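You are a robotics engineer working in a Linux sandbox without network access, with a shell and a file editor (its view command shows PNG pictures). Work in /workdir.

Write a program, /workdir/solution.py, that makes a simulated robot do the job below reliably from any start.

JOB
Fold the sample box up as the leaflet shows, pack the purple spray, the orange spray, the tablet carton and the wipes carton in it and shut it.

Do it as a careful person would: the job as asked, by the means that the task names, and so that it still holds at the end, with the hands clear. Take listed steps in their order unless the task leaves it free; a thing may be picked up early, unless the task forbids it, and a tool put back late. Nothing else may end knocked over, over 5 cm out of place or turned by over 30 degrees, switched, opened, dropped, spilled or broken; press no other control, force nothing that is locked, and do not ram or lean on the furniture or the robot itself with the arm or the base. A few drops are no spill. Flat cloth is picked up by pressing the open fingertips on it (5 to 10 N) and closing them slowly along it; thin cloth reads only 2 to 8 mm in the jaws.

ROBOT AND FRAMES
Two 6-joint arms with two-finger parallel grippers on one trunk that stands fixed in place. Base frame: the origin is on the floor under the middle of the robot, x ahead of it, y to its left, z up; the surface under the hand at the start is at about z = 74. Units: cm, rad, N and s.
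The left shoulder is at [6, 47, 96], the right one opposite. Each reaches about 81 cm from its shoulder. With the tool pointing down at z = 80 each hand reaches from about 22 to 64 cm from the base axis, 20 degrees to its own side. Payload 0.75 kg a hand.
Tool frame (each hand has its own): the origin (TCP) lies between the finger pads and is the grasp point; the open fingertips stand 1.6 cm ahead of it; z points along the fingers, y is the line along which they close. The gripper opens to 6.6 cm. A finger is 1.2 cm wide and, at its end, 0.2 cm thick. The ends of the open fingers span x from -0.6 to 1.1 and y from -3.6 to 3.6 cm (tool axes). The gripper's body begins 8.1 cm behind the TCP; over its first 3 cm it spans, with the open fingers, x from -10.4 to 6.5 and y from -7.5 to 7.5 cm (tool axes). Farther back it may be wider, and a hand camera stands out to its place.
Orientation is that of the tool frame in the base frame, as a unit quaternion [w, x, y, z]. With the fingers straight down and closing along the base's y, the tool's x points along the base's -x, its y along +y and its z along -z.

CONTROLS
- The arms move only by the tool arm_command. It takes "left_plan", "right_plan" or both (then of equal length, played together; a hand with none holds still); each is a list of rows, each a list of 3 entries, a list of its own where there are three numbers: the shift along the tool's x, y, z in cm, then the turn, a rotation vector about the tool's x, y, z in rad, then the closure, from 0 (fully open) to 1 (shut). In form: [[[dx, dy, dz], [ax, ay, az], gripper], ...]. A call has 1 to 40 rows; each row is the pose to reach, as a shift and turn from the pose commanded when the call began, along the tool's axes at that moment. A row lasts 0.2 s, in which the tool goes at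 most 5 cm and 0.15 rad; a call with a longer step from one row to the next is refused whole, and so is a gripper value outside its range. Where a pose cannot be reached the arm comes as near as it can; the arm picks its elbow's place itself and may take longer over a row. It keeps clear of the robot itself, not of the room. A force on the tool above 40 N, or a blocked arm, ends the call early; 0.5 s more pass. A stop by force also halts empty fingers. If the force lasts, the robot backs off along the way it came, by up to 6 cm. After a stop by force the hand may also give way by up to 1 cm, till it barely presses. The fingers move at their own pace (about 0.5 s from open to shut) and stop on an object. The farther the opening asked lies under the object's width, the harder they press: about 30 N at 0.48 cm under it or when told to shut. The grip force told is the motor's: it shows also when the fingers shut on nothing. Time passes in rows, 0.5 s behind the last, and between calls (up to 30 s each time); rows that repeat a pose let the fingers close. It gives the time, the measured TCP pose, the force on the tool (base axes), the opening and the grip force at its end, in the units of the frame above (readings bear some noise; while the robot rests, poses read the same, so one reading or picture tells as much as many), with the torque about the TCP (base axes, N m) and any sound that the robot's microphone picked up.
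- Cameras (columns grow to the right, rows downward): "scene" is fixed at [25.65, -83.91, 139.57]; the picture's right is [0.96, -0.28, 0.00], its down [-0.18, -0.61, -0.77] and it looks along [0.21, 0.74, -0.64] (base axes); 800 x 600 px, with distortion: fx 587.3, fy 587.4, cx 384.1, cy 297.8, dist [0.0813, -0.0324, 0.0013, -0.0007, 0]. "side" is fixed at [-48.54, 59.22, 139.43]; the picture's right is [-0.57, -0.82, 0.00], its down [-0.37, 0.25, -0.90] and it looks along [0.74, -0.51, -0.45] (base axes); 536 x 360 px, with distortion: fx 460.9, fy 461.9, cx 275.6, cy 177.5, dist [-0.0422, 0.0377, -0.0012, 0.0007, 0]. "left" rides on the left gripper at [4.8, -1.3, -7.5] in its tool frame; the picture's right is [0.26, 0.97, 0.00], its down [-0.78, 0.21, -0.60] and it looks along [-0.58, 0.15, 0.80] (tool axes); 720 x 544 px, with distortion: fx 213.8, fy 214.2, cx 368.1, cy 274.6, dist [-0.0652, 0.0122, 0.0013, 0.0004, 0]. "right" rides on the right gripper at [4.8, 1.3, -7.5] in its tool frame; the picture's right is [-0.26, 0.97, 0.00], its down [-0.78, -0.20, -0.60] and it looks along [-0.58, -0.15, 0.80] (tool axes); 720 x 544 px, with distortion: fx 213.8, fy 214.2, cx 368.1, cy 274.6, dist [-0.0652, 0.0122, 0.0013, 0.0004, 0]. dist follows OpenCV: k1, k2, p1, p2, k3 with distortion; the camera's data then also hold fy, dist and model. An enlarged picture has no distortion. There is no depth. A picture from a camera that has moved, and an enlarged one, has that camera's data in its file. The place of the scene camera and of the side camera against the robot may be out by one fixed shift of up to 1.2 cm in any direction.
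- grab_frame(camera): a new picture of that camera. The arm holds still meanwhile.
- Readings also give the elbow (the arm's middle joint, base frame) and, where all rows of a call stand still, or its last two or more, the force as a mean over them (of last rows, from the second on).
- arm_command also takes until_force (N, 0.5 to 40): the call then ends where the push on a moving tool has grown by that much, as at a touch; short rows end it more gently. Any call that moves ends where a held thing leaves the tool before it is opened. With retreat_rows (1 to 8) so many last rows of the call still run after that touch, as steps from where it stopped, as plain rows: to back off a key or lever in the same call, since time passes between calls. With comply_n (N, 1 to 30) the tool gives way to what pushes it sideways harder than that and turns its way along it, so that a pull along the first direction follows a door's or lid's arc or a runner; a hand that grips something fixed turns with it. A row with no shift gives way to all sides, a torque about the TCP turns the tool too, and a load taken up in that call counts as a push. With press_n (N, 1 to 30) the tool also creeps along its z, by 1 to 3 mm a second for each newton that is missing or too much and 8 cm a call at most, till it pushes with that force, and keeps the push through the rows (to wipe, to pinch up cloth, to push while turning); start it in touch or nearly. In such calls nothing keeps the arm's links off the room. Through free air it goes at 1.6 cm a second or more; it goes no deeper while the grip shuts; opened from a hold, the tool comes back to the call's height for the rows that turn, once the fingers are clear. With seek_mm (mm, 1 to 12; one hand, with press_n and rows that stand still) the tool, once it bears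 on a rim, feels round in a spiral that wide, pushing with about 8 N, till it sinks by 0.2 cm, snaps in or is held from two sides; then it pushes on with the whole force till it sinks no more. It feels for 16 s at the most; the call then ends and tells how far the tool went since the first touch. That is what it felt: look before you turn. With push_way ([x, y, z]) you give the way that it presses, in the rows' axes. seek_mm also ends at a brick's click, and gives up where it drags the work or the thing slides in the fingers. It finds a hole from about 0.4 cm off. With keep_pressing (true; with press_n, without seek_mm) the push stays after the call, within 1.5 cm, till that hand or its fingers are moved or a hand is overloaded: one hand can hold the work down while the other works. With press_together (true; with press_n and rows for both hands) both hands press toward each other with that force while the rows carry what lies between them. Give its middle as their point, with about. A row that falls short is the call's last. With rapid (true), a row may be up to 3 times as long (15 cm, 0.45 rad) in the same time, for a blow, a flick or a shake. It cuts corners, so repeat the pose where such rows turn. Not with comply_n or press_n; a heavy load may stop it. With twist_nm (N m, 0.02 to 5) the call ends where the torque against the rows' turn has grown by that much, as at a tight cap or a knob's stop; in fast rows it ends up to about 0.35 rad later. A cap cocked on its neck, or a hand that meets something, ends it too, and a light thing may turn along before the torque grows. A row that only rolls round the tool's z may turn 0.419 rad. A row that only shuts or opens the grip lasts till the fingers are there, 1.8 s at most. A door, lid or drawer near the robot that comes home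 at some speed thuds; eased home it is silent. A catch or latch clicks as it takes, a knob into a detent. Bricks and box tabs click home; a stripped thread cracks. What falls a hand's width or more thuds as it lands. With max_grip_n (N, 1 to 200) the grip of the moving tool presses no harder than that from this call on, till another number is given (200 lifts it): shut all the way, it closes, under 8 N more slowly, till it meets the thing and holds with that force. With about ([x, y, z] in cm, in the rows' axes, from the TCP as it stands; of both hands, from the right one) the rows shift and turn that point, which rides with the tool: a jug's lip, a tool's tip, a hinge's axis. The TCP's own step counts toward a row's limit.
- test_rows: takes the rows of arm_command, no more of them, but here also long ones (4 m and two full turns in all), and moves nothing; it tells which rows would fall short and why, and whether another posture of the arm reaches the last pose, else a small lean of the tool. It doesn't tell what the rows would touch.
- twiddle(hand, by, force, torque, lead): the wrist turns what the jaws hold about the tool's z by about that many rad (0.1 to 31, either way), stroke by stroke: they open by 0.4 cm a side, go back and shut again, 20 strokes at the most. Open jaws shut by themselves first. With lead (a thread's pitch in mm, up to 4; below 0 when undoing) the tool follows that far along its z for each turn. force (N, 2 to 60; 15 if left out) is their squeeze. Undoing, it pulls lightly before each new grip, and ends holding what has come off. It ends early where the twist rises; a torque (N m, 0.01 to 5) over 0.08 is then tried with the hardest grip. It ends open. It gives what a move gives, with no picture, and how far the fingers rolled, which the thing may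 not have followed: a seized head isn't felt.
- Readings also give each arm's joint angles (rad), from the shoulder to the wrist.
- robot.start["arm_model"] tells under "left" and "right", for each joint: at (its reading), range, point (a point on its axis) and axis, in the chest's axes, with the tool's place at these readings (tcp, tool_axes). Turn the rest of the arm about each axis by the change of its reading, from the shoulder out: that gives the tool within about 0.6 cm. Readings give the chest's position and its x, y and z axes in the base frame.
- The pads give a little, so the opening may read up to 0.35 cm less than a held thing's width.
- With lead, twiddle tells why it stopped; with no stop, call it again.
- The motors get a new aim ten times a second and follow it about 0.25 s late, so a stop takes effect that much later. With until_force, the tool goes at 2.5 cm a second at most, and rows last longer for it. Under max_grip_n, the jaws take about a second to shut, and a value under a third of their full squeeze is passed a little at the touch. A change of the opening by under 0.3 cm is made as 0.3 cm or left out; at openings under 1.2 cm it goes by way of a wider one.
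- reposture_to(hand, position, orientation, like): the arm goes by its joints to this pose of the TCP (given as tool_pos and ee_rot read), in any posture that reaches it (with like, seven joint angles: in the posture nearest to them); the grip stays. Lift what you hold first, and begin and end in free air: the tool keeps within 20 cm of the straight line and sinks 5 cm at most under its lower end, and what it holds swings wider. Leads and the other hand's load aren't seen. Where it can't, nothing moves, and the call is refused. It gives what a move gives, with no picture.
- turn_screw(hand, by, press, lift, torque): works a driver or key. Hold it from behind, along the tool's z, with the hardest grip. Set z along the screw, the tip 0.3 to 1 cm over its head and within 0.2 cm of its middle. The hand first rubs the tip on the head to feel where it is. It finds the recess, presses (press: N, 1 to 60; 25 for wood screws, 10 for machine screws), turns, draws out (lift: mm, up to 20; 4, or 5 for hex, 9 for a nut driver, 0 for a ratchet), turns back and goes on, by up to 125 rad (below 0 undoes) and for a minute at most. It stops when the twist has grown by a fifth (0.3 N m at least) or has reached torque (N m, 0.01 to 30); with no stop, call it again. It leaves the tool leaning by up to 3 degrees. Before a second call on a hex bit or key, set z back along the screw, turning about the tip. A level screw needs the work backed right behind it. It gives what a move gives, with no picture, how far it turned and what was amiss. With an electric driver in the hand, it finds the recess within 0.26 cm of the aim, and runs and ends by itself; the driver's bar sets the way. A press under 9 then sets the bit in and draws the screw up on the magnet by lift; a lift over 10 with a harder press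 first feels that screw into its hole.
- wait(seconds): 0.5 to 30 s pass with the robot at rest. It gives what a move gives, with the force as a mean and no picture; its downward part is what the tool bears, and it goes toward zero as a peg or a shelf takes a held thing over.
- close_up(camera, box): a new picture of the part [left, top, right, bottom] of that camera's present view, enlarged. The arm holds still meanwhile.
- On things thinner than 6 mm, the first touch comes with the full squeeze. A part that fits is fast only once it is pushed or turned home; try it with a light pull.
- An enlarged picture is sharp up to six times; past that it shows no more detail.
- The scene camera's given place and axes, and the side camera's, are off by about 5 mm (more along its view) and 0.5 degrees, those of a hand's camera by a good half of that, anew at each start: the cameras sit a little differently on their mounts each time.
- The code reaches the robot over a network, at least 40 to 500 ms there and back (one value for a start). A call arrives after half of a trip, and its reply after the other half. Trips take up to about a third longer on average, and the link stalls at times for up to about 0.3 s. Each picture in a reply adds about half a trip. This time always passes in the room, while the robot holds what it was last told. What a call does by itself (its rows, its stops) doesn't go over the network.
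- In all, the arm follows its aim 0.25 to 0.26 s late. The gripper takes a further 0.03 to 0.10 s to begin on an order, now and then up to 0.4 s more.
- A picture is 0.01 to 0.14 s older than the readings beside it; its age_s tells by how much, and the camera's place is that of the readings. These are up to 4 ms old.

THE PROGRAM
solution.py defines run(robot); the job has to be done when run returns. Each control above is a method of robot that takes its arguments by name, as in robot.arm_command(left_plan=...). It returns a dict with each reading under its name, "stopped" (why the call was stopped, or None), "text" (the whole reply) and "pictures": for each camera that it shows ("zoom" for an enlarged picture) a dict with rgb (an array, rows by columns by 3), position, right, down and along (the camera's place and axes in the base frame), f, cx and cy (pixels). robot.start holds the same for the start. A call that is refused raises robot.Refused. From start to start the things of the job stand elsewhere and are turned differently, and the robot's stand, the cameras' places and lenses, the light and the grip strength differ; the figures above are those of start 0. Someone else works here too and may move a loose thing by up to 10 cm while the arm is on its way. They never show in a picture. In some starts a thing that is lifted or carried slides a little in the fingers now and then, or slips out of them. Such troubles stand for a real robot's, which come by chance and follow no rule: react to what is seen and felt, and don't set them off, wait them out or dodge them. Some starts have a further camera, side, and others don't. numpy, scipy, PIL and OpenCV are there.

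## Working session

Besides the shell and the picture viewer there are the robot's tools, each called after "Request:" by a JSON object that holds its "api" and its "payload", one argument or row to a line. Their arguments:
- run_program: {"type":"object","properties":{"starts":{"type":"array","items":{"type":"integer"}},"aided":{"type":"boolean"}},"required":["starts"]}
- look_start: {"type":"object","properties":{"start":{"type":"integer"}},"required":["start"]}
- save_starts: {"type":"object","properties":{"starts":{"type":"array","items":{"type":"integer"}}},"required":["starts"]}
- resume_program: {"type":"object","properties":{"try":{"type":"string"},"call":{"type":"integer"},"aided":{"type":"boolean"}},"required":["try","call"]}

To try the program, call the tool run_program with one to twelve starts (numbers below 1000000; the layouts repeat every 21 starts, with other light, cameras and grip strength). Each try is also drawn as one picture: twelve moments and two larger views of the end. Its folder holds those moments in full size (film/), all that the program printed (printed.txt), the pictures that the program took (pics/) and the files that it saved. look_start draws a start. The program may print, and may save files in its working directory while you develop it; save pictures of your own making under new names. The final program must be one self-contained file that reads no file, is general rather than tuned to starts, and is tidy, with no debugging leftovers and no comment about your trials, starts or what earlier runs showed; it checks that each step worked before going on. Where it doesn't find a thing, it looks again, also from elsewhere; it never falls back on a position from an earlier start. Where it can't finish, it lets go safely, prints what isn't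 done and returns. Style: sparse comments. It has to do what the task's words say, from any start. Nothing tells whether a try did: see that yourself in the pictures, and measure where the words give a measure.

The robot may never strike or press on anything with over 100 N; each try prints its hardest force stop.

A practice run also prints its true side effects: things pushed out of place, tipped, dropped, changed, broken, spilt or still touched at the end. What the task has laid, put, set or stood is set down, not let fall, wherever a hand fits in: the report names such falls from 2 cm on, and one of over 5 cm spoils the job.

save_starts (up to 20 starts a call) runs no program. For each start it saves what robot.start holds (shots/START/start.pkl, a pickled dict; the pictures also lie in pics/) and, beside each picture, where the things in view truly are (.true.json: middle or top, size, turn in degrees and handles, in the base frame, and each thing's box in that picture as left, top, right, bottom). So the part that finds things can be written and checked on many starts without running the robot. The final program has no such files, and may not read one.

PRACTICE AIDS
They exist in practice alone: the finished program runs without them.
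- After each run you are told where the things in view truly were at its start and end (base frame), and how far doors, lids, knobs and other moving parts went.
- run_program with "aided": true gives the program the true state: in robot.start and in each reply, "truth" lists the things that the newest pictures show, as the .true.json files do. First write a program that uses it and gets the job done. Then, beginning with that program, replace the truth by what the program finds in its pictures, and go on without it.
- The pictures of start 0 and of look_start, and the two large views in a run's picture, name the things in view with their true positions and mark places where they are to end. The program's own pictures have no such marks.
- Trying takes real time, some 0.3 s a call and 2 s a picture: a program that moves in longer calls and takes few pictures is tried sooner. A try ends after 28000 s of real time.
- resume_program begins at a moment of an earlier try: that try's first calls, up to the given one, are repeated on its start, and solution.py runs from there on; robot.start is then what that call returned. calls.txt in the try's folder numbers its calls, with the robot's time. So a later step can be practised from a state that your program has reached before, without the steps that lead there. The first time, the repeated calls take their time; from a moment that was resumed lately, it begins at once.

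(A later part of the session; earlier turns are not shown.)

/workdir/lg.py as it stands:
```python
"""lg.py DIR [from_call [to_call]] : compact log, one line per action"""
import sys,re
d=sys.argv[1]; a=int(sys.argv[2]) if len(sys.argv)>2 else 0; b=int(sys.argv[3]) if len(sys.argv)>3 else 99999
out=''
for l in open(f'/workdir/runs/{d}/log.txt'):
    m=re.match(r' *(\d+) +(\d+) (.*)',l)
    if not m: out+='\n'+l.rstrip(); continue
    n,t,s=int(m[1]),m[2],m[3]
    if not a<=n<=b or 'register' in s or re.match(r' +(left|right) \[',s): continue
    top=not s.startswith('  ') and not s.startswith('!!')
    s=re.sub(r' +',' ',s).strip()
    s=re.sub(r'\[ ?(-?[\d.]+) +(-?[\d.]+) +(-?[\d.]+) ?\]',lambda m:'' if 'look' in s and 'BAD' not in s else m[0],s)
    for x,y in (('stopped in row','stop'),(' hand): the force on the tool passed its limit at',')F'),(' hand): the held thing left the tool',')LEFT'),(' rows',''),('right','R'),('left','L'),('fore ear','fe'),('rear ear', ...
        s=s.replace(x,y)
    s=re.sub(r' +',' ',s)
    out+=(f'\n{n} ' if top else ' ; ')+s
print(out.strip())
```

```bash
cd /workdir && ls runs | tail -30 && python3 lg.py 114_start96 850 | tail -150
```

```text
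112_start71
112_start72
112_start73
112_start74
112_start75
112_start76
112_start77
112_start78
112_start79
112_start80
113_start81
113_start82
113_start84
113_start85
113_start86
113_start87
113_start88
113_start89
113_start90
113_start91
114_start100
114_start101
114_start92
114_start93
114_start94
114_start95
114_start96
114_start97
114_start98
114_start99
855 roll L -42 ; m-0.14 [-0.38 0.07] ; op 0.39 0N (36.3,-10.3,-2) f55 rim14 i13 ; op 4.68 0N (36.3,-10.3,-2) f91 rim13 i10 ; op 6.05 1N (36.3,-10.3,-2) f91 rim48 i13 ; op 4.73 0N (36.3,-10.3,-2) f89 rim98 i16 ; op 4.17 2N (36.3,-10.3,-2) f89 rim97 i61 ; op 2.83 3N (36.3,-10.2,-2) f89 rim97 i62 ; op 1.9 17N (36.3,-10.1,-2) f89 rim85 i80 ; pinch op 0.9 21N (36.3,-10.1,-2) f90 rim70 i110 ; seat op 0.92 clicks 0 (36.3,-10.1,-2) f90 rim79 i101 ; seat op 0.92 clicks 0 (36.3,-10.1,-2) f90 rim80 i101 ; seat op 0.92 clicks 0 (36.3,-10.1,-2) f90 rim80 i100 ; seat op 0.92 clicks 0 (36.3,-10.1,-2) f90 rim80 i100 ; lk2 {'rim': 23,'i': -14} (36.3,-10.2,-2) f90 rim80 i99 s+90 s-89 ; lk1 {'rim': 22,'i': -13} (36.3,-10.2,-2)
914 roll L -42 ; m-0.11 [-0.18 -0.11] ; op 3.28 0N (36.3,-10.2,-2) f90 rim80 i99 ; op 2.69 0N (36.3,-10.2,-2) f90 rim80 i99 ; op 0.92 20N (36.3,-10.2,-2) f90 rim80 i100 ; pinch op 0.9 20N (36.3,-10.2,-2) f90 rim80 i100 ; seat op 0.92 clicks 0 (36.3,-10.1,-2) f90 rim80 i100 ; seat op 0.92 clicks 0 (36.3,-10.1,-2) f90 rim80 i100 ; seat op 0.95 clicks 0 (36.3,-10.1,-2) f90 rim81 i100 ; seat op 0.92 clicks 0 (36.3,-10.1,-2) f90 rim81 i100 ; lk2 {'rim': -9,'i': -24} (36.3,-10.2,-2) f90 rim81 i98 s+90 s-89 ; lk1 {'rim': -8,'i': -24} (36.3,-10.2,-2)
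965 roll L -42 ; m-0.06 [-0.22 -0.1 ] ; op 3.33 0N (36.3,-10.1,-2) f90 rim81 i98 ; op 2.63 0N (36.3,-10.1,-2) f90 rim81 i98 ; op 1.06 3N (36.3,-10.1,-2) f90 rim81 i99 ; pinch op 0.9 22N (36.3,-10.1,-1) f90 rim81 i99 ; seat op 0.92 clicks 0 (36.2,-10.0,-1) f90 rim81 i99 ; seat op 0.95 clicks 0 (36.2,-10.0,-1) f90 rim81 i99 ; seat op 0.95 clicks 0 (36.2,-10.0,-1) f90 rim82 i99 ; seat op 0.92 clicks 0 (36.2,-10.0,-1) f90 rim82 i99 ; lk2 {'rim': 12,'i': -44,'fe-': -4} (36.3,-10.1,-1) f90 rim81 i98 s+90 s-89 ; lk1 {'rim': 12,'i': -44,'fe-': -4} (36.3,-10.1,-1)
1016 roll L -42 ; m-0.15 [-0.28 -0.09] ; op 3.28 0N (36.3,-10.0,-1) f90 rim81 i98 ; op 2.69 0N (36.3,-10.0,-1) f90 rim81 i98 ; op 1.09 3N (36.3,-10.0,-1) f90 rim82 i98 ; pinch op 0.9 22N (36.3,-10.0,-1) f90 rim82 i98 ; seat op 0.92 clicks 0 (36.3,-10.0,0) f90 rim82 i98 ; seat op 0.92 clicks 0 (36.3,-10.0,0) f90 rim82 i98 ; seat op 0.95 clicks 0 (36.3,-9.9,0) f90 rim82 i98 ; seat op 0.92 clicks 0 (36.3,-9.9,0) f90 rim82 i98 ; lk3 {'rim': 9,'fe-': -4} (36.3,-10.0,0) f90 rim82 i97 s+90 s-89 ; lk1 {'rim': 8,'fe-': -4} (36.3,-10.0,0)
1068 roll L -42 ; m-0.13 [-0.18 -0.17] ; op 3.36 0N (36.3,-10.0,0) f90 rim82 i97 ; op 2.77 0N (36.3,-10.0,0) f90 rim82 i97 ; op 1.09 3N (36.3,-10.0,0) f90 rim82 i97 ; pinch op 0.9 22N (36.3,-10.0,0) f90 rim83 i98 ; seat op 0.92 clicks 0 (36.3,-9.9,0) f90 rim83 i98 ; seat op 0.95 clicks 0 (36.3,-9.9,0) f90 rim83 i98 ; seat op 0.95 clicks 0 (36.3,-9.9,0) f90 rim83 i97 ; seat op 0.92 clicks 0 (36.3,-9.9,0) f90 rim83 i97 ; lk2 {'rim': -15,'i': -12,'fe-': -4} (36.3,-9.9,0) f89 rim83 i96 s+90 s-89 ; lk1 {'rim': -15,'i': -12,'fe-': -4} (36.3,-9.9,0)
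1119 roll L -42 ; m-0.06 [-0.23 0.12] ; op 3.3 0N (36.3,-9.9,0) f89 rim83 i96 ; op 2.69 0N (36.3,-9.9,0) f89 rim83 i96 ; op 0.9 20N (36.3,-9.9,0) f90 rim83 i98 ; pinch op 0.9 20N (36.3,-9.9,0) f90 rim83 i98 ; seat op 0.92 clicks 0 (36.2,-9.9,0) f90 rim83 i98 ; seat op 0.95 clicks 0 (36.2,-9.9,0) f90 rim83 i97 ; seat op 0.95 clicks 0 (36.2,-9.8,0) f90 rim83 i97 ; seat op 0.92 clicks 0 (36.2,-9.8,0) f90 rim83 i97 ; lk2 {'rim': -12,'i': -30,'fe+': -5,'fe-': -4} (36.3,-10.0,0) f89 rim83 i96 s+90 s-89 ; lk1 {'rim': -9,'i': -28,'fe+': -5} (36.3,-10.0,0)
1170 roll L -42 ; m-0.12 [-0.29 0.03] ; op 3.28 0N (36.3,-10.0,0) f89 rim83 i96 ; op 2.6 0N (36.3,-10.0,0) f89 rim83 i96 ; op 0.92 20N (36.3,-10.0,0) f90 rim83 i97 ; pinch op 0.9 20N (36.3,-10.0,1) f90 rim83 i97 ; seat op 0.92 clicks 0 (36.2,-9.9,1) f90 rim83 i97 ; seat op 0.92 clicks 0 (36.2,-9.9,1) f90 rim83 i97 ; seat op 0.95 clicks 0 (36.2,-9.9,1) f90 rim84 i97 ; seat op 0.92 clicks 0 (36.2,-9.9,1) f90 rim84 i97 ; lk2 {'rim': 25,'i': -16,'fe+': -4} (36.3,-9.9,1) f89 rim83 i96 s+90 s-89 ; !! the f wall does not lock; not done: folding it,packing it,shutting it
```

```bash
cd /workdir && wc -l src/*.py && cat src/j_fold.py
```

```text
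    61 src/a_math.py
   228 src/b_arm.py
   167 src/c_box.py
   205 src/d_view.py
   121 src/e_goods.py
   257 src/f_plan.py
   319 src/g_moves.py
   322 src/h_eyes.py
   173 src/i_work.py
   305 src/j_fold.py
   279 src/k_pack.py
    26 src/l_job.py
  2463 total
# ---------------------------------------------------------------- folding

class Folder(Worker):
    lid_home, pushed = False, 0

    def angle(self, *names):
        return sum(self.plan.box.angles[name] for name in names)

    @staticmethod
    def ears(side):
        return ['fore ear' + side[-1], 'rear ear' + side[-1]]

    def stroke(self, name, spots, goal):
        """Roll a flap toward the angle goal, as far as one stroke goes."""
        def options():
            strokes = [Stroke(self.plan.box, [name], goal, along) for along in spots]
            return [stroke.option(0.1 * rank + (lean / (12 if stroke.flat else 30)) ** 2, lean, side)
                    for rank, stroke in enumerate(strokes) for lean in LEANS for side in (1, -1)]

        hand, option, *_ = self.prepare(options)
        dip, go = (-3.0, -3.7, -2.3)[len(self.plan.failed) % 3], self.plan.go
        stroke = Stroke(self.plan.box, [name], goal, *option.args, dip)
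        peak = self.plan.peak(hand, self.plan.box.poses([stroke.pressed(*key) for key in stroke.course]))
        stroke.extra = np.clip(33 - self.plan.caution - peak, -5, 6)
        self.worked = [name] + self.ears(name) * bool(name in SIDES and stroke.bent > 135)
        note(f'stroke {hand} {name} {option.args} plan {stroke.bent:.0f} peak {peak:.0f} dip {dip}') #DEBUG
        (self.peel if stroke.flat else self.roll_on)(hand, stroke)
        note(f'  op {self.body.opening(hand)}({stroke.course[-1][2]:.2f}) {self.body.squeeze(hand):.0f}N', [name]) #DEBUG
        self.body.arm[hand].want = self.body.arm[hand].want._replace(w=self.body.opening(hand))
        go(hand, stroke.way_out(self.body.opening(hand)), max_grip_n=200)
        self.let_up(hand)
        self.see(hand, {name: max(rest_of(stroke.bent), stroke.start)})
        if self.angle(name) < min(stroke.start + 3, 7):
            self.plan.failed.append(self.chosen)
        return stroke.bent

    def peel(self, hand, stroke):
        """The outer fingertip slides along the table into the flat flap's edge; the hand rolls once the grip has built up."""
        self.come_down(hand, stroke.beside(0.7))
        self.feel(hand, [stroke.beside(0.7)])
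        stroke.foot = stroke.foot - stroke.out * 0.4
        self.plan.go(hand, [stroke.beside(gap, 2) for gap in (1.1, 0, 0)] + [stroke.pressed(0, stroke.level, OPEN)], step=0.4)
        self.plan.go(hand, [stroke.pressed(*key)._replace(w=stroke.lengths[0] - 0.2) for key in stroke.course[:1] * 9 + stroke.course],
                     max_grip_n=min(12.5, 0.62 * (PIN_FORCE - 1 + stroke.extra)))

    def roll_on(self, hand, stroke):
        """The outer finger comes under the raised flap; the grip is light till the flap stands steeply between the fingers."""
        near = stroke.pose(stroke.level, stroke.course[0][2] + 0.2)
        self.press(hand, near, PIN_FORCE + stroke.extra, stroke.pose(stroke.level, OPEN))
        # as the jaws close about their middle, the pin takes the card along
        stroke.foot = stroke.foot + stroke.out * 0.1
        early = [stroke.pressed(*key, 0.6) for key in stroke.course if key[0] - key[1] < 70]
        late = [stroke.pressed(*key, 0.2) for key in stroke.course[len(early):]]
        for poses, grip in ((early[:1] * 7 + early, 5.5), (late, 28)):
            if poses:
                self.plan.go(hand, poses, max_grip_n=grip)

    def raise_flap(self, name, spots, low, high):
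        """Bend a crease farther and farther till it rests between low and high degrees."""
        wanted, self.plan.failed, utmost = (low + high) / 2, [], 0
        goal = min(wanted / SET + YIELD, MOST_BENT - 6)
        for _ in range(14):
            if self.angle(name) >= low or utmost == 2:
                break
            if (self.attempt(self.stroke, name, spots, goal) or 0) > goal - 3:
                utmost += goal == MOST_BENT
                goal = min(goal + (wanted - self.angle(name)) / SET, MOST_BENT)
        if self.angle(name) < low - 15:
            raise Trouble(f'the {name} does not stay up')

    def sweep_ear(self, ear):
        """One hand holds the floor down while the other takes the ear round."""
        def options():
            ways = itertools.product((0, 15, 30, 45), (14, 24, 34, 42), (0, 12), (1, -1))
            return [option for heading, lean, *more in ways for option in Sweep(ear, heading, lean, *more).options(
                self.plan.box, ((lean - 30) / 12) ** 2 + abs(heading - 20) / 30)]

        end = PANELS[ear].out[1]
        spots = [(0, -end * 4), (-np.sign(PANELS[ear].hinge[0]) * 4, -end * 3), (0, -end * 7), (0, 0)]
        choice = self.prepare(options, HANDS, lambda: floor_holds(spots), [ear])
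        before, self.worked = self.plan.box, [PANELS[ear].parent, ear]
        angles, poses = choice.option.args.course(before, 22)
        note(f'sweep {choice.hand} {ear} cost {choice.option.cost:.2f} h{choice.option.args.heading} {np.degrees(np.arctan(choice.option.args.slant))}', [ear, PANELS[ear].parent]) #DEBUG
        self.hold_down(choice)
        self.come_down(choice.hand, poses[0], 0.3)
        self.plan.go(choice.hand, poses, step=1.0)
        note('  bent', self.worked) #DEBUG
        self.plan.go(choice.hand, [pose for pose, angle in zip(poses, angles) if angle > 72][::-1], step=1.5)
        self.let_up(choice.hand)
        self.let_up(other(choice.hand))
        self.see(choice.hand, {ear: 90})
        if np.linalg.norm(self.plan.box.origin - before.origin) > 1.2 or abs(self.plan.box.yaw - before.yaw) > 4:
            raise Stopped(f'the box has slid while the {ear} was folded')
        return True

    def fold_ear(self, ear):
        """An ear that has only caught on the floor looks folded too, so it counts only after a clean sweep."""
        self.plan.failed, sweeps = [], 0
        for _ in range(8):
            if self.attempt(self.sweep_ear, ear):
                sweeps += 1
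                if self.angle(ear) > (84, 80, 70)[min(sweeps, 3) - 1]:
                    return
        raise Trouble(f'the {ear} does not stay in')

    def straighten(self, side, tilt):
        """Pinch a side wall, with the fingers leaning inward by tilt."""
        hand, option, *_ = self.prepare(lambda: self.wall_grips(side[-1], tilt))
        grip, self.worked = option.poses[0], [side] + self.ears(side) * bool(self.angle('front') < 80)
        note(f'straighten {hand} {side}') #DEBUG
        self.come_down(hand, grip)
        self.plan.go(hand, [grip, grip._replace(w=0.0), grip._replace(w=0.0), grip], max_grip_n=200)
        self.let_up(hand)
        note('  eased', SIDES + WINGS) #DEBUG
        self.see(hand, {side: 89 + 0.7 * min(tilt, 0)})

    def prise_front(self):
        """One hand lifts the box by a side wall, so that the other gets a finger under the front flap."""
        def options():
            return [Prise(along * sign, lean, side).option((lean / 30) ** 2 + (8 - along) / 3, mark)
                    for mark, sign in (('+', 1), ('-', -1)) for along in (8.0, 2.5) for lean in LEANS[:7] for side in (1, -1)]

        choice = self.prepare(options, HANDS, lambda: wall_grips('+-', 0))
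        hand, holder, poses, go = choice.hand, other(choice.hand), choice.option.args.poses, self.plan.go
        self.worked = FRONT_CHAIN + SIDES
        note(f'prise {hand} {choice.hold.team} {choice.option.args.along} {choice.option.args.lean}') #DEBUG
        self.come_down(hand, poses[0])
        go(hand, poses[:1])
        grip = choice.hold.poses[0]
        self.come_down(holder, grip)
        shut = grip._replace(w=0.0)
        go(holder, [grip, shut, shut, shifted(shut, UP * 2.8)], step=1.0, max_grip_n=200)
        go(hand, poses[1:2], step=0.7)
        go(holder, [shut, shut._replace(push=-UP * 14)], step=1.0)
        note('  down', FRONT_CHAIN + SIDES) #DEBUG
        go(hand, poses[2:], step=1.0)
        note('  up', FRONT_CHAIN + SIDES + FORE_EARS) #DEBUG
        go(hand, poses[-2:4:-1] + [shifted(poses[5], EY * 2.5)], step=1.5)
        self.let_up(hand)
        go(holder, [shut, grip, grip])
        self.let_up(holder)
        self.see(hand, {'front': rest_of(58)})

    def roll_front(self):
        """Take the front wall up and the inner wall over, and press it down till its tabs click."""
        def options():
            return [Roll(self.plan.box, 0, lean, side).option((lean / 30) ** 2) for lean in LEANS for side in (1, -1)]

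        choice = self.prepare(options, HANDS, lambda: floor_holds([(0, -3), (0, -5.5), (4, -3), (-4, -3)]))
        hand, chosen, go, self.body.clicks = choice.hand, choice.option.args, self.plan.go, 0
        roll = Roll(self.plan.box, chosen.along, chosen.lean, chosen.side)
        self.worked = FRONT_CHAIN + SIDES
        note(f'roll {hand} {chosen.lean}') #DEBUG
        self.hold_down(choice, PIN_FORCE)
        self.come_down(hand, roll.poses[0])
        for first in range(2, len(roll.poses), 5):
            go(hand, roll.poses[first:first + 5], step=1.0, max_grip_n=30)
            note(f'  op {self.body.opening(hand)} {self.body.squeeze(hand):.0f}N', FRONT_CHAIN) #DEBUG
        for _ in range(3):
            # rolling the pinch back lifts the tabs off the floor, on which they would jam
            go(hand, [roll.pinch(6)] * 4 + [roll.pinch(tilt) for tilt in (3, 0, -3, -5, -5)], max_grip_n=200)
            note(f'  pinch op {self.body.opening(hand)} {self.body.squeeze(hand):.0f}N', FRONT_CHAIN) #DEBUG
            if self.body.opening(hand) < 1.25:
                break
            go(hand, [roll.pinch(-5, w=2.6)] * 2 + [roll.pinch(6, w=2.6)])
        go(hand, [roll.pinch(0), roll.pinch(4)])
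        go(hand, [roll.pinch(4)] * 3, max_grip_n=10)
        for force, depth in ((13, 0), (17, 0.3), (19, 0.7), (19, 1.2)):
            go(hand, [shifted(roll.pinch(4), -UP * depth)._replace(push=-UP * force)] * 2)
            note(f'  seat op {self.body.opening(hand)} clicks {self.body.clicks}', FRONT_CHAIN) #DEBUG
            if self.body.clicks >= 2:
                self.worked = []
                self.plan.box = self.plan.box.folded({**LOCKED, **dict.fromkeys(SIDES + FORE_EARS, 90.0)})
                break
        go(hand, [shifted(roll.pinch(4, w=2.4), -UP * depth)] * 2, max_grip_n=200)
        self.let_up(hand)
        self.let_up(other(hand))
        self.see(hand, {'front': 50, 'rim': 54, 'inner': 59} if self.worked else {})

    def front_locked(self):
        return self.body.clicks >= 2 and self.angle('front') > 84 and self.angle('rim', 'inner') > 160

    def close_front(self):
        for side in SIDES:
            if self.angle(side) < 86:
                self.attempt(self.straighten, side, 3)
        if self.angle('front') < 12:
            self.prise_front()
        else:
            self.roll_front()

    def spread_sides(self, degrees):
        """The lid's wings would land on side walls that lean inward."""
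        for side in SIDES:
            self.attempt(self.straighten, side, -degrees)

    def lift_lid(self):
        """Bend the back wall's crease, so that it is the first to give when the lid is pushed."""
        def options():
            return [Lift(self.plan.box, mark, side, top, top - less).option(((88 - top) / scale) ** 2 + (top - less) / 30)
                    for mark, side, top, less in itertools.product('+-', (1, -1), (88, 78, 68), (62, 54, 46))]

        def holds():
            spots = [(0, -2), (-5, -1), (5, -1), (-5.5, 2), (5.5, 2)]
            ways, where = (wall_holds, self.plan.box) if self.plan.packed else (floor_holds, spots)
            return [hold._replace(team=top) for top in (88, 78, 68) for hold in ways(where, [{}, {'back': top, 'lid': 5}, {}])]

        scale = 8 if self.angle('back') < 10 else 2.5
        choice = self.prepare(options, HANDS, holds)
        hand, go = choice.hand, self.plan.go
        lift, self.worked = Lift(self.plan.box, *choice.option.args), ['back', 'lid']
        note(f'lift {hand} {lift.args}') #DEBUG
        self.hold_down(choice)
        grip = shifted(lift.poses[0], 0)
        self.come_down(hand, grip._replace(w=2.5))
        go(hand, [grip._replace(w=2.5)] + [grip] * 5, max_grip_n=12)
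        go(hand, lift.poses, step=1.5)
        note(f'  top op {self.body.opening(hand)}', self.worked + WINGS + REAR_EARS) #DEBUG
        loose = shifted(lift.poses[10], 0)._replace(w=2.5)
        go(hand, lift.poses[:9:-1], step=1.5)
        go(hand, [loose, loose, shifted(loose, -loose.R[:, 2] * 4)], step=1.5, max_grip_n=200)
        self.plan.box = self.plan.box.folded({'back': rest_of(lift.args[2]) - 15})
        self.let_up(hand)
        self.let_up(other(hand))
        self.see(hand)

    def push_lid(self):
        """The right hand takes the lid over and then backs the box; the left one tucks the flap in and presses the lid home."""
        choice = self.prepare(self.pushes, ['right'], self.tucks)
        go, chosen, tuck, poses = self.plan.go, choice.option.args, choice.hold.args, self.plan.box.poses
        push, self.worked = Push(self.plan.box, chosen.lean, chosen.side, chosen.tilt), LID_CHAIN
        note(f'push {chosen.lean} {chosen.tilt} {tuck.lean} {tuck.tilt}', self.worked + WINGS + REAR_EARS) #DEBUG
        self.hold_down(choice)
        self.come_down('right', push.first)
        self.pushed += 1
        go('right', push.sweep(push.start, Push.AJAR), step=1.5)
        ajar = self.plan.box.folded(lid_state(Push.AJAR))
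        gain = sum(view.cover(ajar) - view.cover(self.plan.box) for view in map(self.eyes.view, [*self.eyes.fixed, *HANDS]))
        note(f'  ajar {gain:.0f}', self.worked + WINGS + SIDES) #DEBUG
        if push.start < 90 and gain < 0:
            raise Stopped('the lid has not come over')
        self.plan.box = self.plan.box.folded({name: max(rest_of(ajar.angles[name]), self.angle(name)) for name in ('back', 'lid')})
        go('left', [shifted(tuck.rim, UP * 0.4), shifted(tuck.rim, [0, 3.5, 2.0]), tuck.ready])
        self.plan.nudge['left'] = 0.0
        go('left', tuck.catch, step=1.0)
        go('right', [push.place((-5.0, 12.0), -32, 0.0), push.behind(1.5, 8.0), push.behind(1.5), push.behind(0.3)], step=1.5)
        note('  caught', self.worked) #DEBUG
        trim = np.zeros(3)
        for keys in (tuck.keys[1:3], tuck.keys[3:]):
            way = [tuck.pose(*key) for key in keys]
            for _ in range(3):
                self.body.move({'left': poses([pose._replace(p=pose.p + trim) for pose in way]),
                                'right': poses([push.behind(0.15, force=3.5)])}, step=0.5)
                way = way[-1:]
                short = np.minimum(way[0].p - self.plan.box.local(self.body.pose('left').p), 0) * [0, 1, 1]
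                note(f'  tuck {short}', self.worked) #DEBUG
                if short.min() > -0.25:
                    break
                trim = trim + 0.7 * short
        self.body.move({'left': poses([tuck.on_lid(total, 4) for total in (169, 171, 174)]), 'right': poses([push.behind(0.3)])}, step=0.5)
        note('  rolled', self.worked) #DEBUG
        go('left', [tuck.on_lid(180, 7)], step=1.0)
        go('left', [tuck.on_lid(182, 12)] * 2)
        note(f'  pressed {self.too_high("left"):.2f}', self.worked + WINGS) #DEBUG
        self.lid_home = abs(self.too_high('left')) < 0.7
        go('right', [push.behind(2.0), push.behind(4.0, 14.0)])
        go('left', [tuck.on_lid(180), tuck.on_lid(180, gap=7)], step=1.0)
        self.plan.box = self.plan.box.folded({**lid_state(180), 'flap': 86})
        for hand in HANDS:
            self.plan.park(hand)
        self.body.read(self.body.robot.wait(seconds=10))
        self.worked = ['lid']
        self.see('left')

    def fold(self):
        """The leaflet's steps up to the open box."""
        for side in SIDES:
            self.raise_flap(side, (0, 3, -3, 5.5, -5.5), 87, 101)
        for ear in FORE_EARS + REAR_EARS:
            self.fold_ear(ear)
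        if not self.until(self.front_locked, self.close_front, 8):
            raise Trouble('the front wall does not lock')
        for wing in WINGS:
            self.raise_flap(wing, (0, 2, -2), 87, 99)
        # a flap that springs back this far rubs on the front wall, which is what keeps the lid shut
        self.raise_flap('flap', (0, 3, -3), 54, 68)
        self.spread_sides(SPREAD)
        self.until(lambda: self.angle('back', 'lid') > 20, self.lift_lid, 4)
        if self.angle('back', 'lid') < 15:
            raise Trouble('the back wall does not stay up')

    def close_lid(self):
        self.worked = LID_CHAIN
        self.see(HANDS[0])
        if self.angle('back', 'lid') < 15:
            return self.lift_lid()
        if self.pushed:
            self.spread_sides(SPREAD + 3 * min(self.pushed, 2))
        self.push_lid()

    def shut(self):
        if not self.until(lambda: self.lid_home and self.angle('back', 'lid') > 175, self.close_lid, 7):
            raise Trouble('the lid does not stay shut')
```

```bash
cd /workdir && ls runs/114_start96 && grep -n -i -E 'click|heard' runs/114_start96/*.txt | head -20; echo; grep -n -i -E 'click|heard' runs/114_start100/*.txt | grep -v 'clicks 0' | head; echo; grep -n -i -E 'click|heard' runs/114_start97/*.txt | head; cat src/b_arm.py
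```

```text
calls.txt
dump.pkl
film
film.png
log.txt
pics
printed.txt
solution.py
runs/114_start96/log.txt:151: 885 1206   seat op 0.92 clicks 0 | (36.3,-10.1,-2) front=90 rim=79 inner=101
runs/114_start96/log.txt:152: 887 1208   seat op 0.92 clicks 0 | (36.3,-10.1,-2) front=90 rim=80 inner=101
runs/114_start96/log.txt:153: 889 1210   seat op 0.92 clicks 0 | (36.3,-10.1,-2) front=90 rim=80 inner=100
runs/114_start96/log.txt:154: 891 1211   seat op 0.92 clicks 0 | (36.3,-10.1,-2) front=90 rim=80 inner=100
runs/114_start96/log.txt:163: 936 1264   seat op 0.92 clicks 0 | (36.3,-10.1,-2) front=90 rim=80 inner=100
runs/114_start96/log.txt:164: 938 1265   seat op 0.92 clicks 0 | (36.3,-10.1,-2) front=90 rim=80 inner=100
runs/114_start96/log.txt:165: 940 1267   seat op 0.95 clicks 0 | (36.3,-10.1,-2) front=90 rim=81 inner=100
runs/114_start96/log.txt:166: 942 1269   seat op 0.92 clicks 0 | (36.3,-10.1,-2) front=90 rim=81 inner=100
runs/114_start96/log.txt:175: 987 1321   seat op 0.92 clicks 0 | (36.2,-10.0,-1) front=90 rim=81 inner=99
runs/114_start96/log.txt:176: 989 1323   seat op 0.95 clicks 0 | (36.2,-10.0,-1) front=90 rim=81 inner=99
runs/114_start96/log.txt:177: 991 1325   seat op 0.95 clicks 0 | (36.2,-10.0,-1) front=90 rim=82 inner=99
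runs/114_start96/log.txt:178: 993 1326   seat op 0.92 clicks 0 | (36.2,-10.0,-1) front=90 rim=82 inner=99
runs/114_start96/log.txt:187:1038 1382   seat op 0.92 clicks 0 | (36.3,-10.0,0) front=90 rim=82 inner=98
runs/114_start96/log.txt:188:1040 1383   seat op 0.92 clicks 0 | (36.3,-10.0,0) front=90 rim=82 inner=98
runs/114_start96/log.txt:189:1042 1385   seat op 0.95 clicks 0 | (36.3,-9.9,0) front=90 rim=82 inner=98
runs/114_start96/log.txt:190:1044 1387   seat op 0.92 clicks 0 | (36.3,-9.9,0) front=90 rim=82 inner=98
runs/114_start96/log.txt:199:1090 1448   seat op 0.92 clicks 0 | (36.3,-9.9,0) front=90 rim=83 inner=98
runs/114_start96/log.txt:200:1092 1449   seat op 0.95 clicks 0 | (36.3,-9.9,0) front=90 rim=83 inner=98
runs/114_start96/log.txt:201:1094 1451   seat op 0.95 clicks 0 | (36.3,-9.9,0) front=90 rim=83 inner=97
runs/114_start96/log.txt:202:1096 1453   seat op 0.92 clicks 0 | (36.3,-9.9,0) front=90 rim=83 inner=97


runs/114_start97/log.txt:142: 832  871   seat op 0.92 clicks 2 | (38.0,-10.2,0) front=90 rim=79 inner=101
# ---------------------------------------------------------------- arms

Pose = namedtuple('Pose', 'p R w push', defaults=(OPEN, (0, 0, 0)))
PRESSED = 7.5
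TIP_Z, TIP_X, TIP_HALF, TIP_THICK, FACE_LEAN = 1.6, 0.25, 0.58, 0.2, 0.1


def tip_pose(point, R, w, side=0, push=(0, 0, 0)):
    """Pose that puts the lowest corner of a fingertip (side -1 or 1; 0: between them) at point."""
    x = TIP_X - TIP_HALF * np.clip(R[2, 0] / 0.05, -1, 1)
    return Pose(point - R @ [x, side * (w / 2 + TIP_THICK), TIP_Z], R, w, push)


def blend(a, b, f):
    return Pose(a.p + (b.p - a.p) * f, a.R @ turn(rotvec(a.R.T @ b.R) * f), a.w + (b.w - a.w) * f,
                np.add(a.push, np.subtract(b.push, a.push) * f))


def angle_between(a, b):
    return np.arccos(np.clip((np.vdot(a.R, b.R) - 1) / 2, -1, 1))


def between(start, way, step, swing):
    """The poses of way with as many put between that no step is longer than step and swing."""
    rows = []
    for goal in way:
        n = max(np.linalg.norm(goal.p - start.p) / step, angle_between(start, goal) / swing,
                np.linalg.norm(np.subtract(goal.push, start.push)) / 5, abs(goal.w - start.w) / 1.5, 1)
        n = int(np.ceil(n - 1e-6))
        rows += [blend(start, goal, (i + 1) / n) for i in range(n)]
        start = goal
    return rows


class Arm:
    """Kinematics of one arm, its calibration, and what its soft joints have to be told."""
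    UPPER, CRANK, FORE, HAND = np.hypot(30, 6), np.arctan2(6, 30), 30.0, 20.0
    LOW = np.array([-3.054, -1.815, 0.035, -3.054, -1.832, -3.054])
    HIGH = np.array([3.054, 1.221, 3.106, 3.054, 2.199, 3.054])
    PLAY = np.array([3.5, 22, 10.5, 3.8, 6.3, 5.0]) / 1000
    STIFF = np.array([200, 200, 420, 100, 150, 20])
    FELT = np.array([0.3, 2.8, 2.1])

    def __init__(self, hand):
        self.hand = hand
        self.side = 1 if hand == 'left' else -1
        self.base = np.array([6.0, 47.0 * self.side, 96.0])
        self.sign = np.array([-self.side, 1, 1, -self.side, 1, -self.side])
        self.calibrate(np.zeros(12))
        self.q = self.goal = self.want = self.told = None
        self.trail = []
        self.lag = np.zeros(6)

    def calibrate(self, errors):
        """errors: joint offsets (rad), shift (cm) and tilt (rad) of the arm's foot."""
        self.offsets, self.shift, self.tilt = errors[:6], errors[6:9], turn(errors[9:12])

    def chain(self, q):
        a = q * self.sign
        R1 = turn(UP * a[0])
        elbow = self.base + R1 @ [np.sin(a[1] + self.CRANK), 0, np.cos(a[1] + self.CRANK)] * self.UPPER
        R3 = R1 @ turn(EY * (a[1] + a[2]))
        wrist = elbow + R3[:, 2] * self.FORE
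        R4 = R3 @ turn(UP * a[3])
        R = R4 @ turn(EY * a[4]) @ turn(UP * a[5])
        axes = np.array([UP, R1[:, 1], R1[:, 1], R3[:, 2], R4[:, 1], R[:, 2]]) * self.sign[:, None]
        return wrist + R[:, 2] * self.HAND, R, axes, np.array([self.base, self.base, elbow, wrist, wrist, wrist])

    def place(self, q):
        """Where the tool truly is at these joint readings."""
        p, R = self.chain(q + self.offsets)[:2]
        return self.base + self.shift + self.tilt @ (p - self.base), self.tilt @ R

    def solve(self, p, R):
        """Joint readings that truly put the tool there (nan out of reach); takes stacks of poses."""
        R = self.tilt.T @ R
        x, y, z = np.moveaxis((p - self.shift - self.base) @ self.tilt - R[..., 2] * self.HAND, -1, 0)
        c = (x * x + y * y + z * z - self.UPPER ** 2 - self.FORE ** 2) / (2 * self.UPPER * self.FORE)
        bend, waist = np.arccos(np.where(np.abs(c) <= 1, c, np.nan)), np.arctan2(y, x)
        rise = np.arctan2(np.hypot(x, y), z) - np.arctan2(self.FORE * np.sin(bend), self.UPPER + self.FORE * c)
        cw, sw, cf, sf = np.cos(waist), np.sin(waist), np.cos(rise + bend), np.sin(rise + bend)
        forearm = np.stack([cw * cf, sw * cf, -sf, -sw, cw, 0 * cw, cw * sf, sw * sf, cf], -1)
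        M = forearm.reshape(x.shape + (3, 3)) @ R
        q = [waist, rise - self.CRANK, bend + self.CRANK, np.arctan2(M[..., 1, 2], M[..., 0, 2]),
             np.arccos(np.clip(M[..., 2, 2], -1, 1)), np.arctan2(M[..., 2, 1], -M[..., 2, 0])]
        return np.stack(q, -1) * self.sign - self.offsets

    def slack(self, q):
        """How far (rad) the joints are from their stops and from a straight wrist."""
        room = np.minimum(np.minimum(q - self.LOW, self.HIGH - q).min(-1), q[..., 4] - 0.3)
        return np.nan_to_num(room, nan=-1.0)

    def sag(self, q):
        _, R, axes, _ = self.chain(q)
        hand = axes @ np.cross(UP, R[:, 2])
        upper, fore = np.sin(q[1] + self.CRANK), np.sin(q[1] + q[2])
        return np.array([0, 21 * upper + 12.5 * fore, 5.5 * fore, 8 * hand[3], 5 * hand[4], 0]) / 1000

    def reading(self, q, ways, push):
        """The force that would be read, friction and all, while the joints move those ways; takes stacks."""
        waist, shoulder, elbow = np.moveaxis(100 * self.FELT * (self.sign * ways)[..., :3], -1, 0)
        heading, a, b = q[..., 0] * self.sign[0], q[..., 1] + self.CRANK, q[..., 1] + q[..., 2]
        r, z = self.UPPER * np.sin(a) + self.FORE * np.sin(b), self.UPPER * np.cos(a) + self.FORE * np.cos(b)
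        size = self.FORE * self.UPPER * np.sin(a - b)
        out, round_ = (elbow * r - shoulder * self.FORE * np.sin(b)) / size, waist / r
        force = [out * np.cos(heading) - round_ * np.sin(heading), out * np.sin(heading) + round_ * np.cos(heading),
                 (elbow * z - shoulder * self.FORE * np.cos(b)) / size]
        return np.linalg.norm(np.stack(force, -1) + push, axis=-1)

    def at_ease(self, q):
        """Whether the arm is far from its stops, and bent enough that its friction won't stop it; takes stacks."""
        return (self.slack(q) > 0.18) & (self.reading(q, np.array([1, 1, -1, 0, 0, 0]), 0) < 35)

    def aim(self, pose):
        """The pose to command next, allowing for sag, friction and the push that is wanted."""
        q = self.solve(pose.p, pose.R)
        if self.slack(q) < -0.04:
            raise Trouble(f'the {self.hand} arm cannot reach {np.round(pose.p)}')
        p, R, axes, points = self.chain(q)
        give = np.cross(axes, p + R[:, 2] * TIP_Z - points) @ pose.push / 100 / self.STIFF
        sag, play = self.sag(q), self.PLAY.copy()
        play[1] = 0.009 + 0.6 * max(sag[1], 0.012)
        moving = np.abs(q - self.goal) > 0.001
        if np.linalg.norm(pose.push) > PRESSED:
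            # friction fades in a joint that stands still against something
            self.lag = np.clip((q - self.goal) / 0.002, -1, 1)
            moving[:] = True
        else:
            self.lag[moving] = np.sign(q - self.goal)[moving]
        self.goal[moving] = q[moving]
        self.want = pose
        return Pose(*self.chain(self.goal + give - sag + play * self.lag)[:2], pose.w)


class Body:
    """Both arms and the calls that move them."""

    def __init__(self, robot):
        self.robot = robot
        self.arm = {h: Arm(h) for h in HANDS}
        self.clicks, self.load = 0, {}
        self.read(robot.start)

    def read(self, reply):
        self.reply = reply
        self.clicks += sum(line.count('click') for line in reply['text'].splitlines() if line.startswith('heard'))
        for h, arm in self.arm.items():
            arm.q = np.delete(reply[h + '_joint angles'], 2)

    def opening(self, hand):
        return self.reply[hand + '_opening']

    def squeeze(self, hand):
        return self.reply[hand + '_finger_force']

    def pose(self, hand):
        return Pose(*self.arm[hand].place(self.arm[hand].q), self.opening(hand))

    def command(self, hand, p, R):
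        self.read(self.robot.reposture_to(hand=hand, position=p.tolist(), like=np.insert(self.arm[hand].q, 2, 0).tolist(),
                                          orientation=np.roll(Rotation.from_matrix(R).as_quat(), 1).tolist()))

    def rezero(self, hand):
        """Command an absolute pose at the arm's present place, since rows count from the last command."""
        arm = self.arm[hand]
        q = np.clip(arm.q - arm.sag(arm.q), arm.LOW + 0.005, arm.HIGH - 0.005)
        p, R = arm.chain(q)[:2]
        try:
            self.command(hand, p, R)
        except self.robot.Refused:
            pass
        w = arm.want.w if arm.want else self.opening(hand)
        arm.told, arm.goal, arm.want = Pose(p, R, w), arm.q.copy(), self.pose(hand)._replace(w=w)
        arm.lag = np.clip((q + arm.sag(q) - arm.q) / arm.PLAY, -1, 1)

    def move(self, ways, step=2.0, swing=0.08, **options):
        """Take each hand through its list of poses; one with a load stays shut."""
        ways = {h: [pose._replace(w=0.0) for pose in way] if h in self.load else way for h, way in ways.items()}
        for h in ways:
            if self.arm[h].told is None:
                self.rezero(h)
        rows = {h: between(self.arm[h].want, way + way[-1:] * int(np.linalg.norm(way[-1].push) > PRESSED), step, swing)
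                for h, way in ways.items()}
        count = max(map(len, rows.values()))
        try:
            aims = [{h: self.arm[h].told for h in ways}]
            for i in range(count):
                last, aim = aims[-1], {h: self.arm[h].aim(rows[h][min(i, len(rows[h]) - 1)]) for h in ways}
                n = max(int(max(np.linalg.norm(aim[h].p - last[h].p) / 4.9, angle_between(aim[h], last[h]) / 0.147))
                        for h in ways) + 1
                aims += [{h: blend(last[h], aim[h], (k + 1) / n) for h in ways} for k in range(n)]
            for h in ways:
                self.arm[h].trail += rows[h]
            while len(aims) > 1:
                n = next((i for i, aim in enumerate(aims[1:41]) if max(angle_between(aim[h], aims[0][h]) for h in ways) > 2.6), 40)
                aims = aims[self.send({h: [aim[h] for aim in aims[1:n + 1]] for h in ways}, options):]
        except Trouble:
            for h in ways:
                self.arm[h].told = None
            raise

    def send(self, aims, options):
        """Play rows in one call; returns how many of them are done."""
        plans, done = {}, min(map(len, aims.values()))
        for h, rows in aims.items():
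            told = self.arm[h].told
            plans[h + '_plan'] = [[((a.p - told.p) @ told.R).tolist(), rotvec(told.R.T @ a.R).tolist(),
                                   float(np.clip(1 - a.w / OPEN, 0, 1))] for a in rows]
        try:
            verdict = self.robot.test_rows(**plans)
            if any('fall short' in key for key in verdict):
                raise Stopped('a move would fall short: ' + verdict['text'])
            self.read(self.robot.arm_command(**plans, **options))
            if why := self.reply['stopped']:
                # card that shifts between the fingers ends a call as if it were dropped
                shifted_in = re.search(r'row (\d+).*left the tool', why)
                if self.load or not shifted_in:
                    why = why.split(' (the readings')[0].split(';')[0] + f', of {done}' #DEBUG
                    raise Stopped(why.split(' (the readings')[0].split(';')[0])
                done = min(int(shifted_in[1]), done)
                note(f'   resent {done}') #DEBUG
                for h, rows in aims.items():
                    self.command(h, *rows[done - 1][:2])
        except self.robot.Refused as why:
            raise Stopped(f'a move was refused: {why}')
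        for h, rows in aims.items():
            self.arm[h].told = rows[done - 1]
        return done
```

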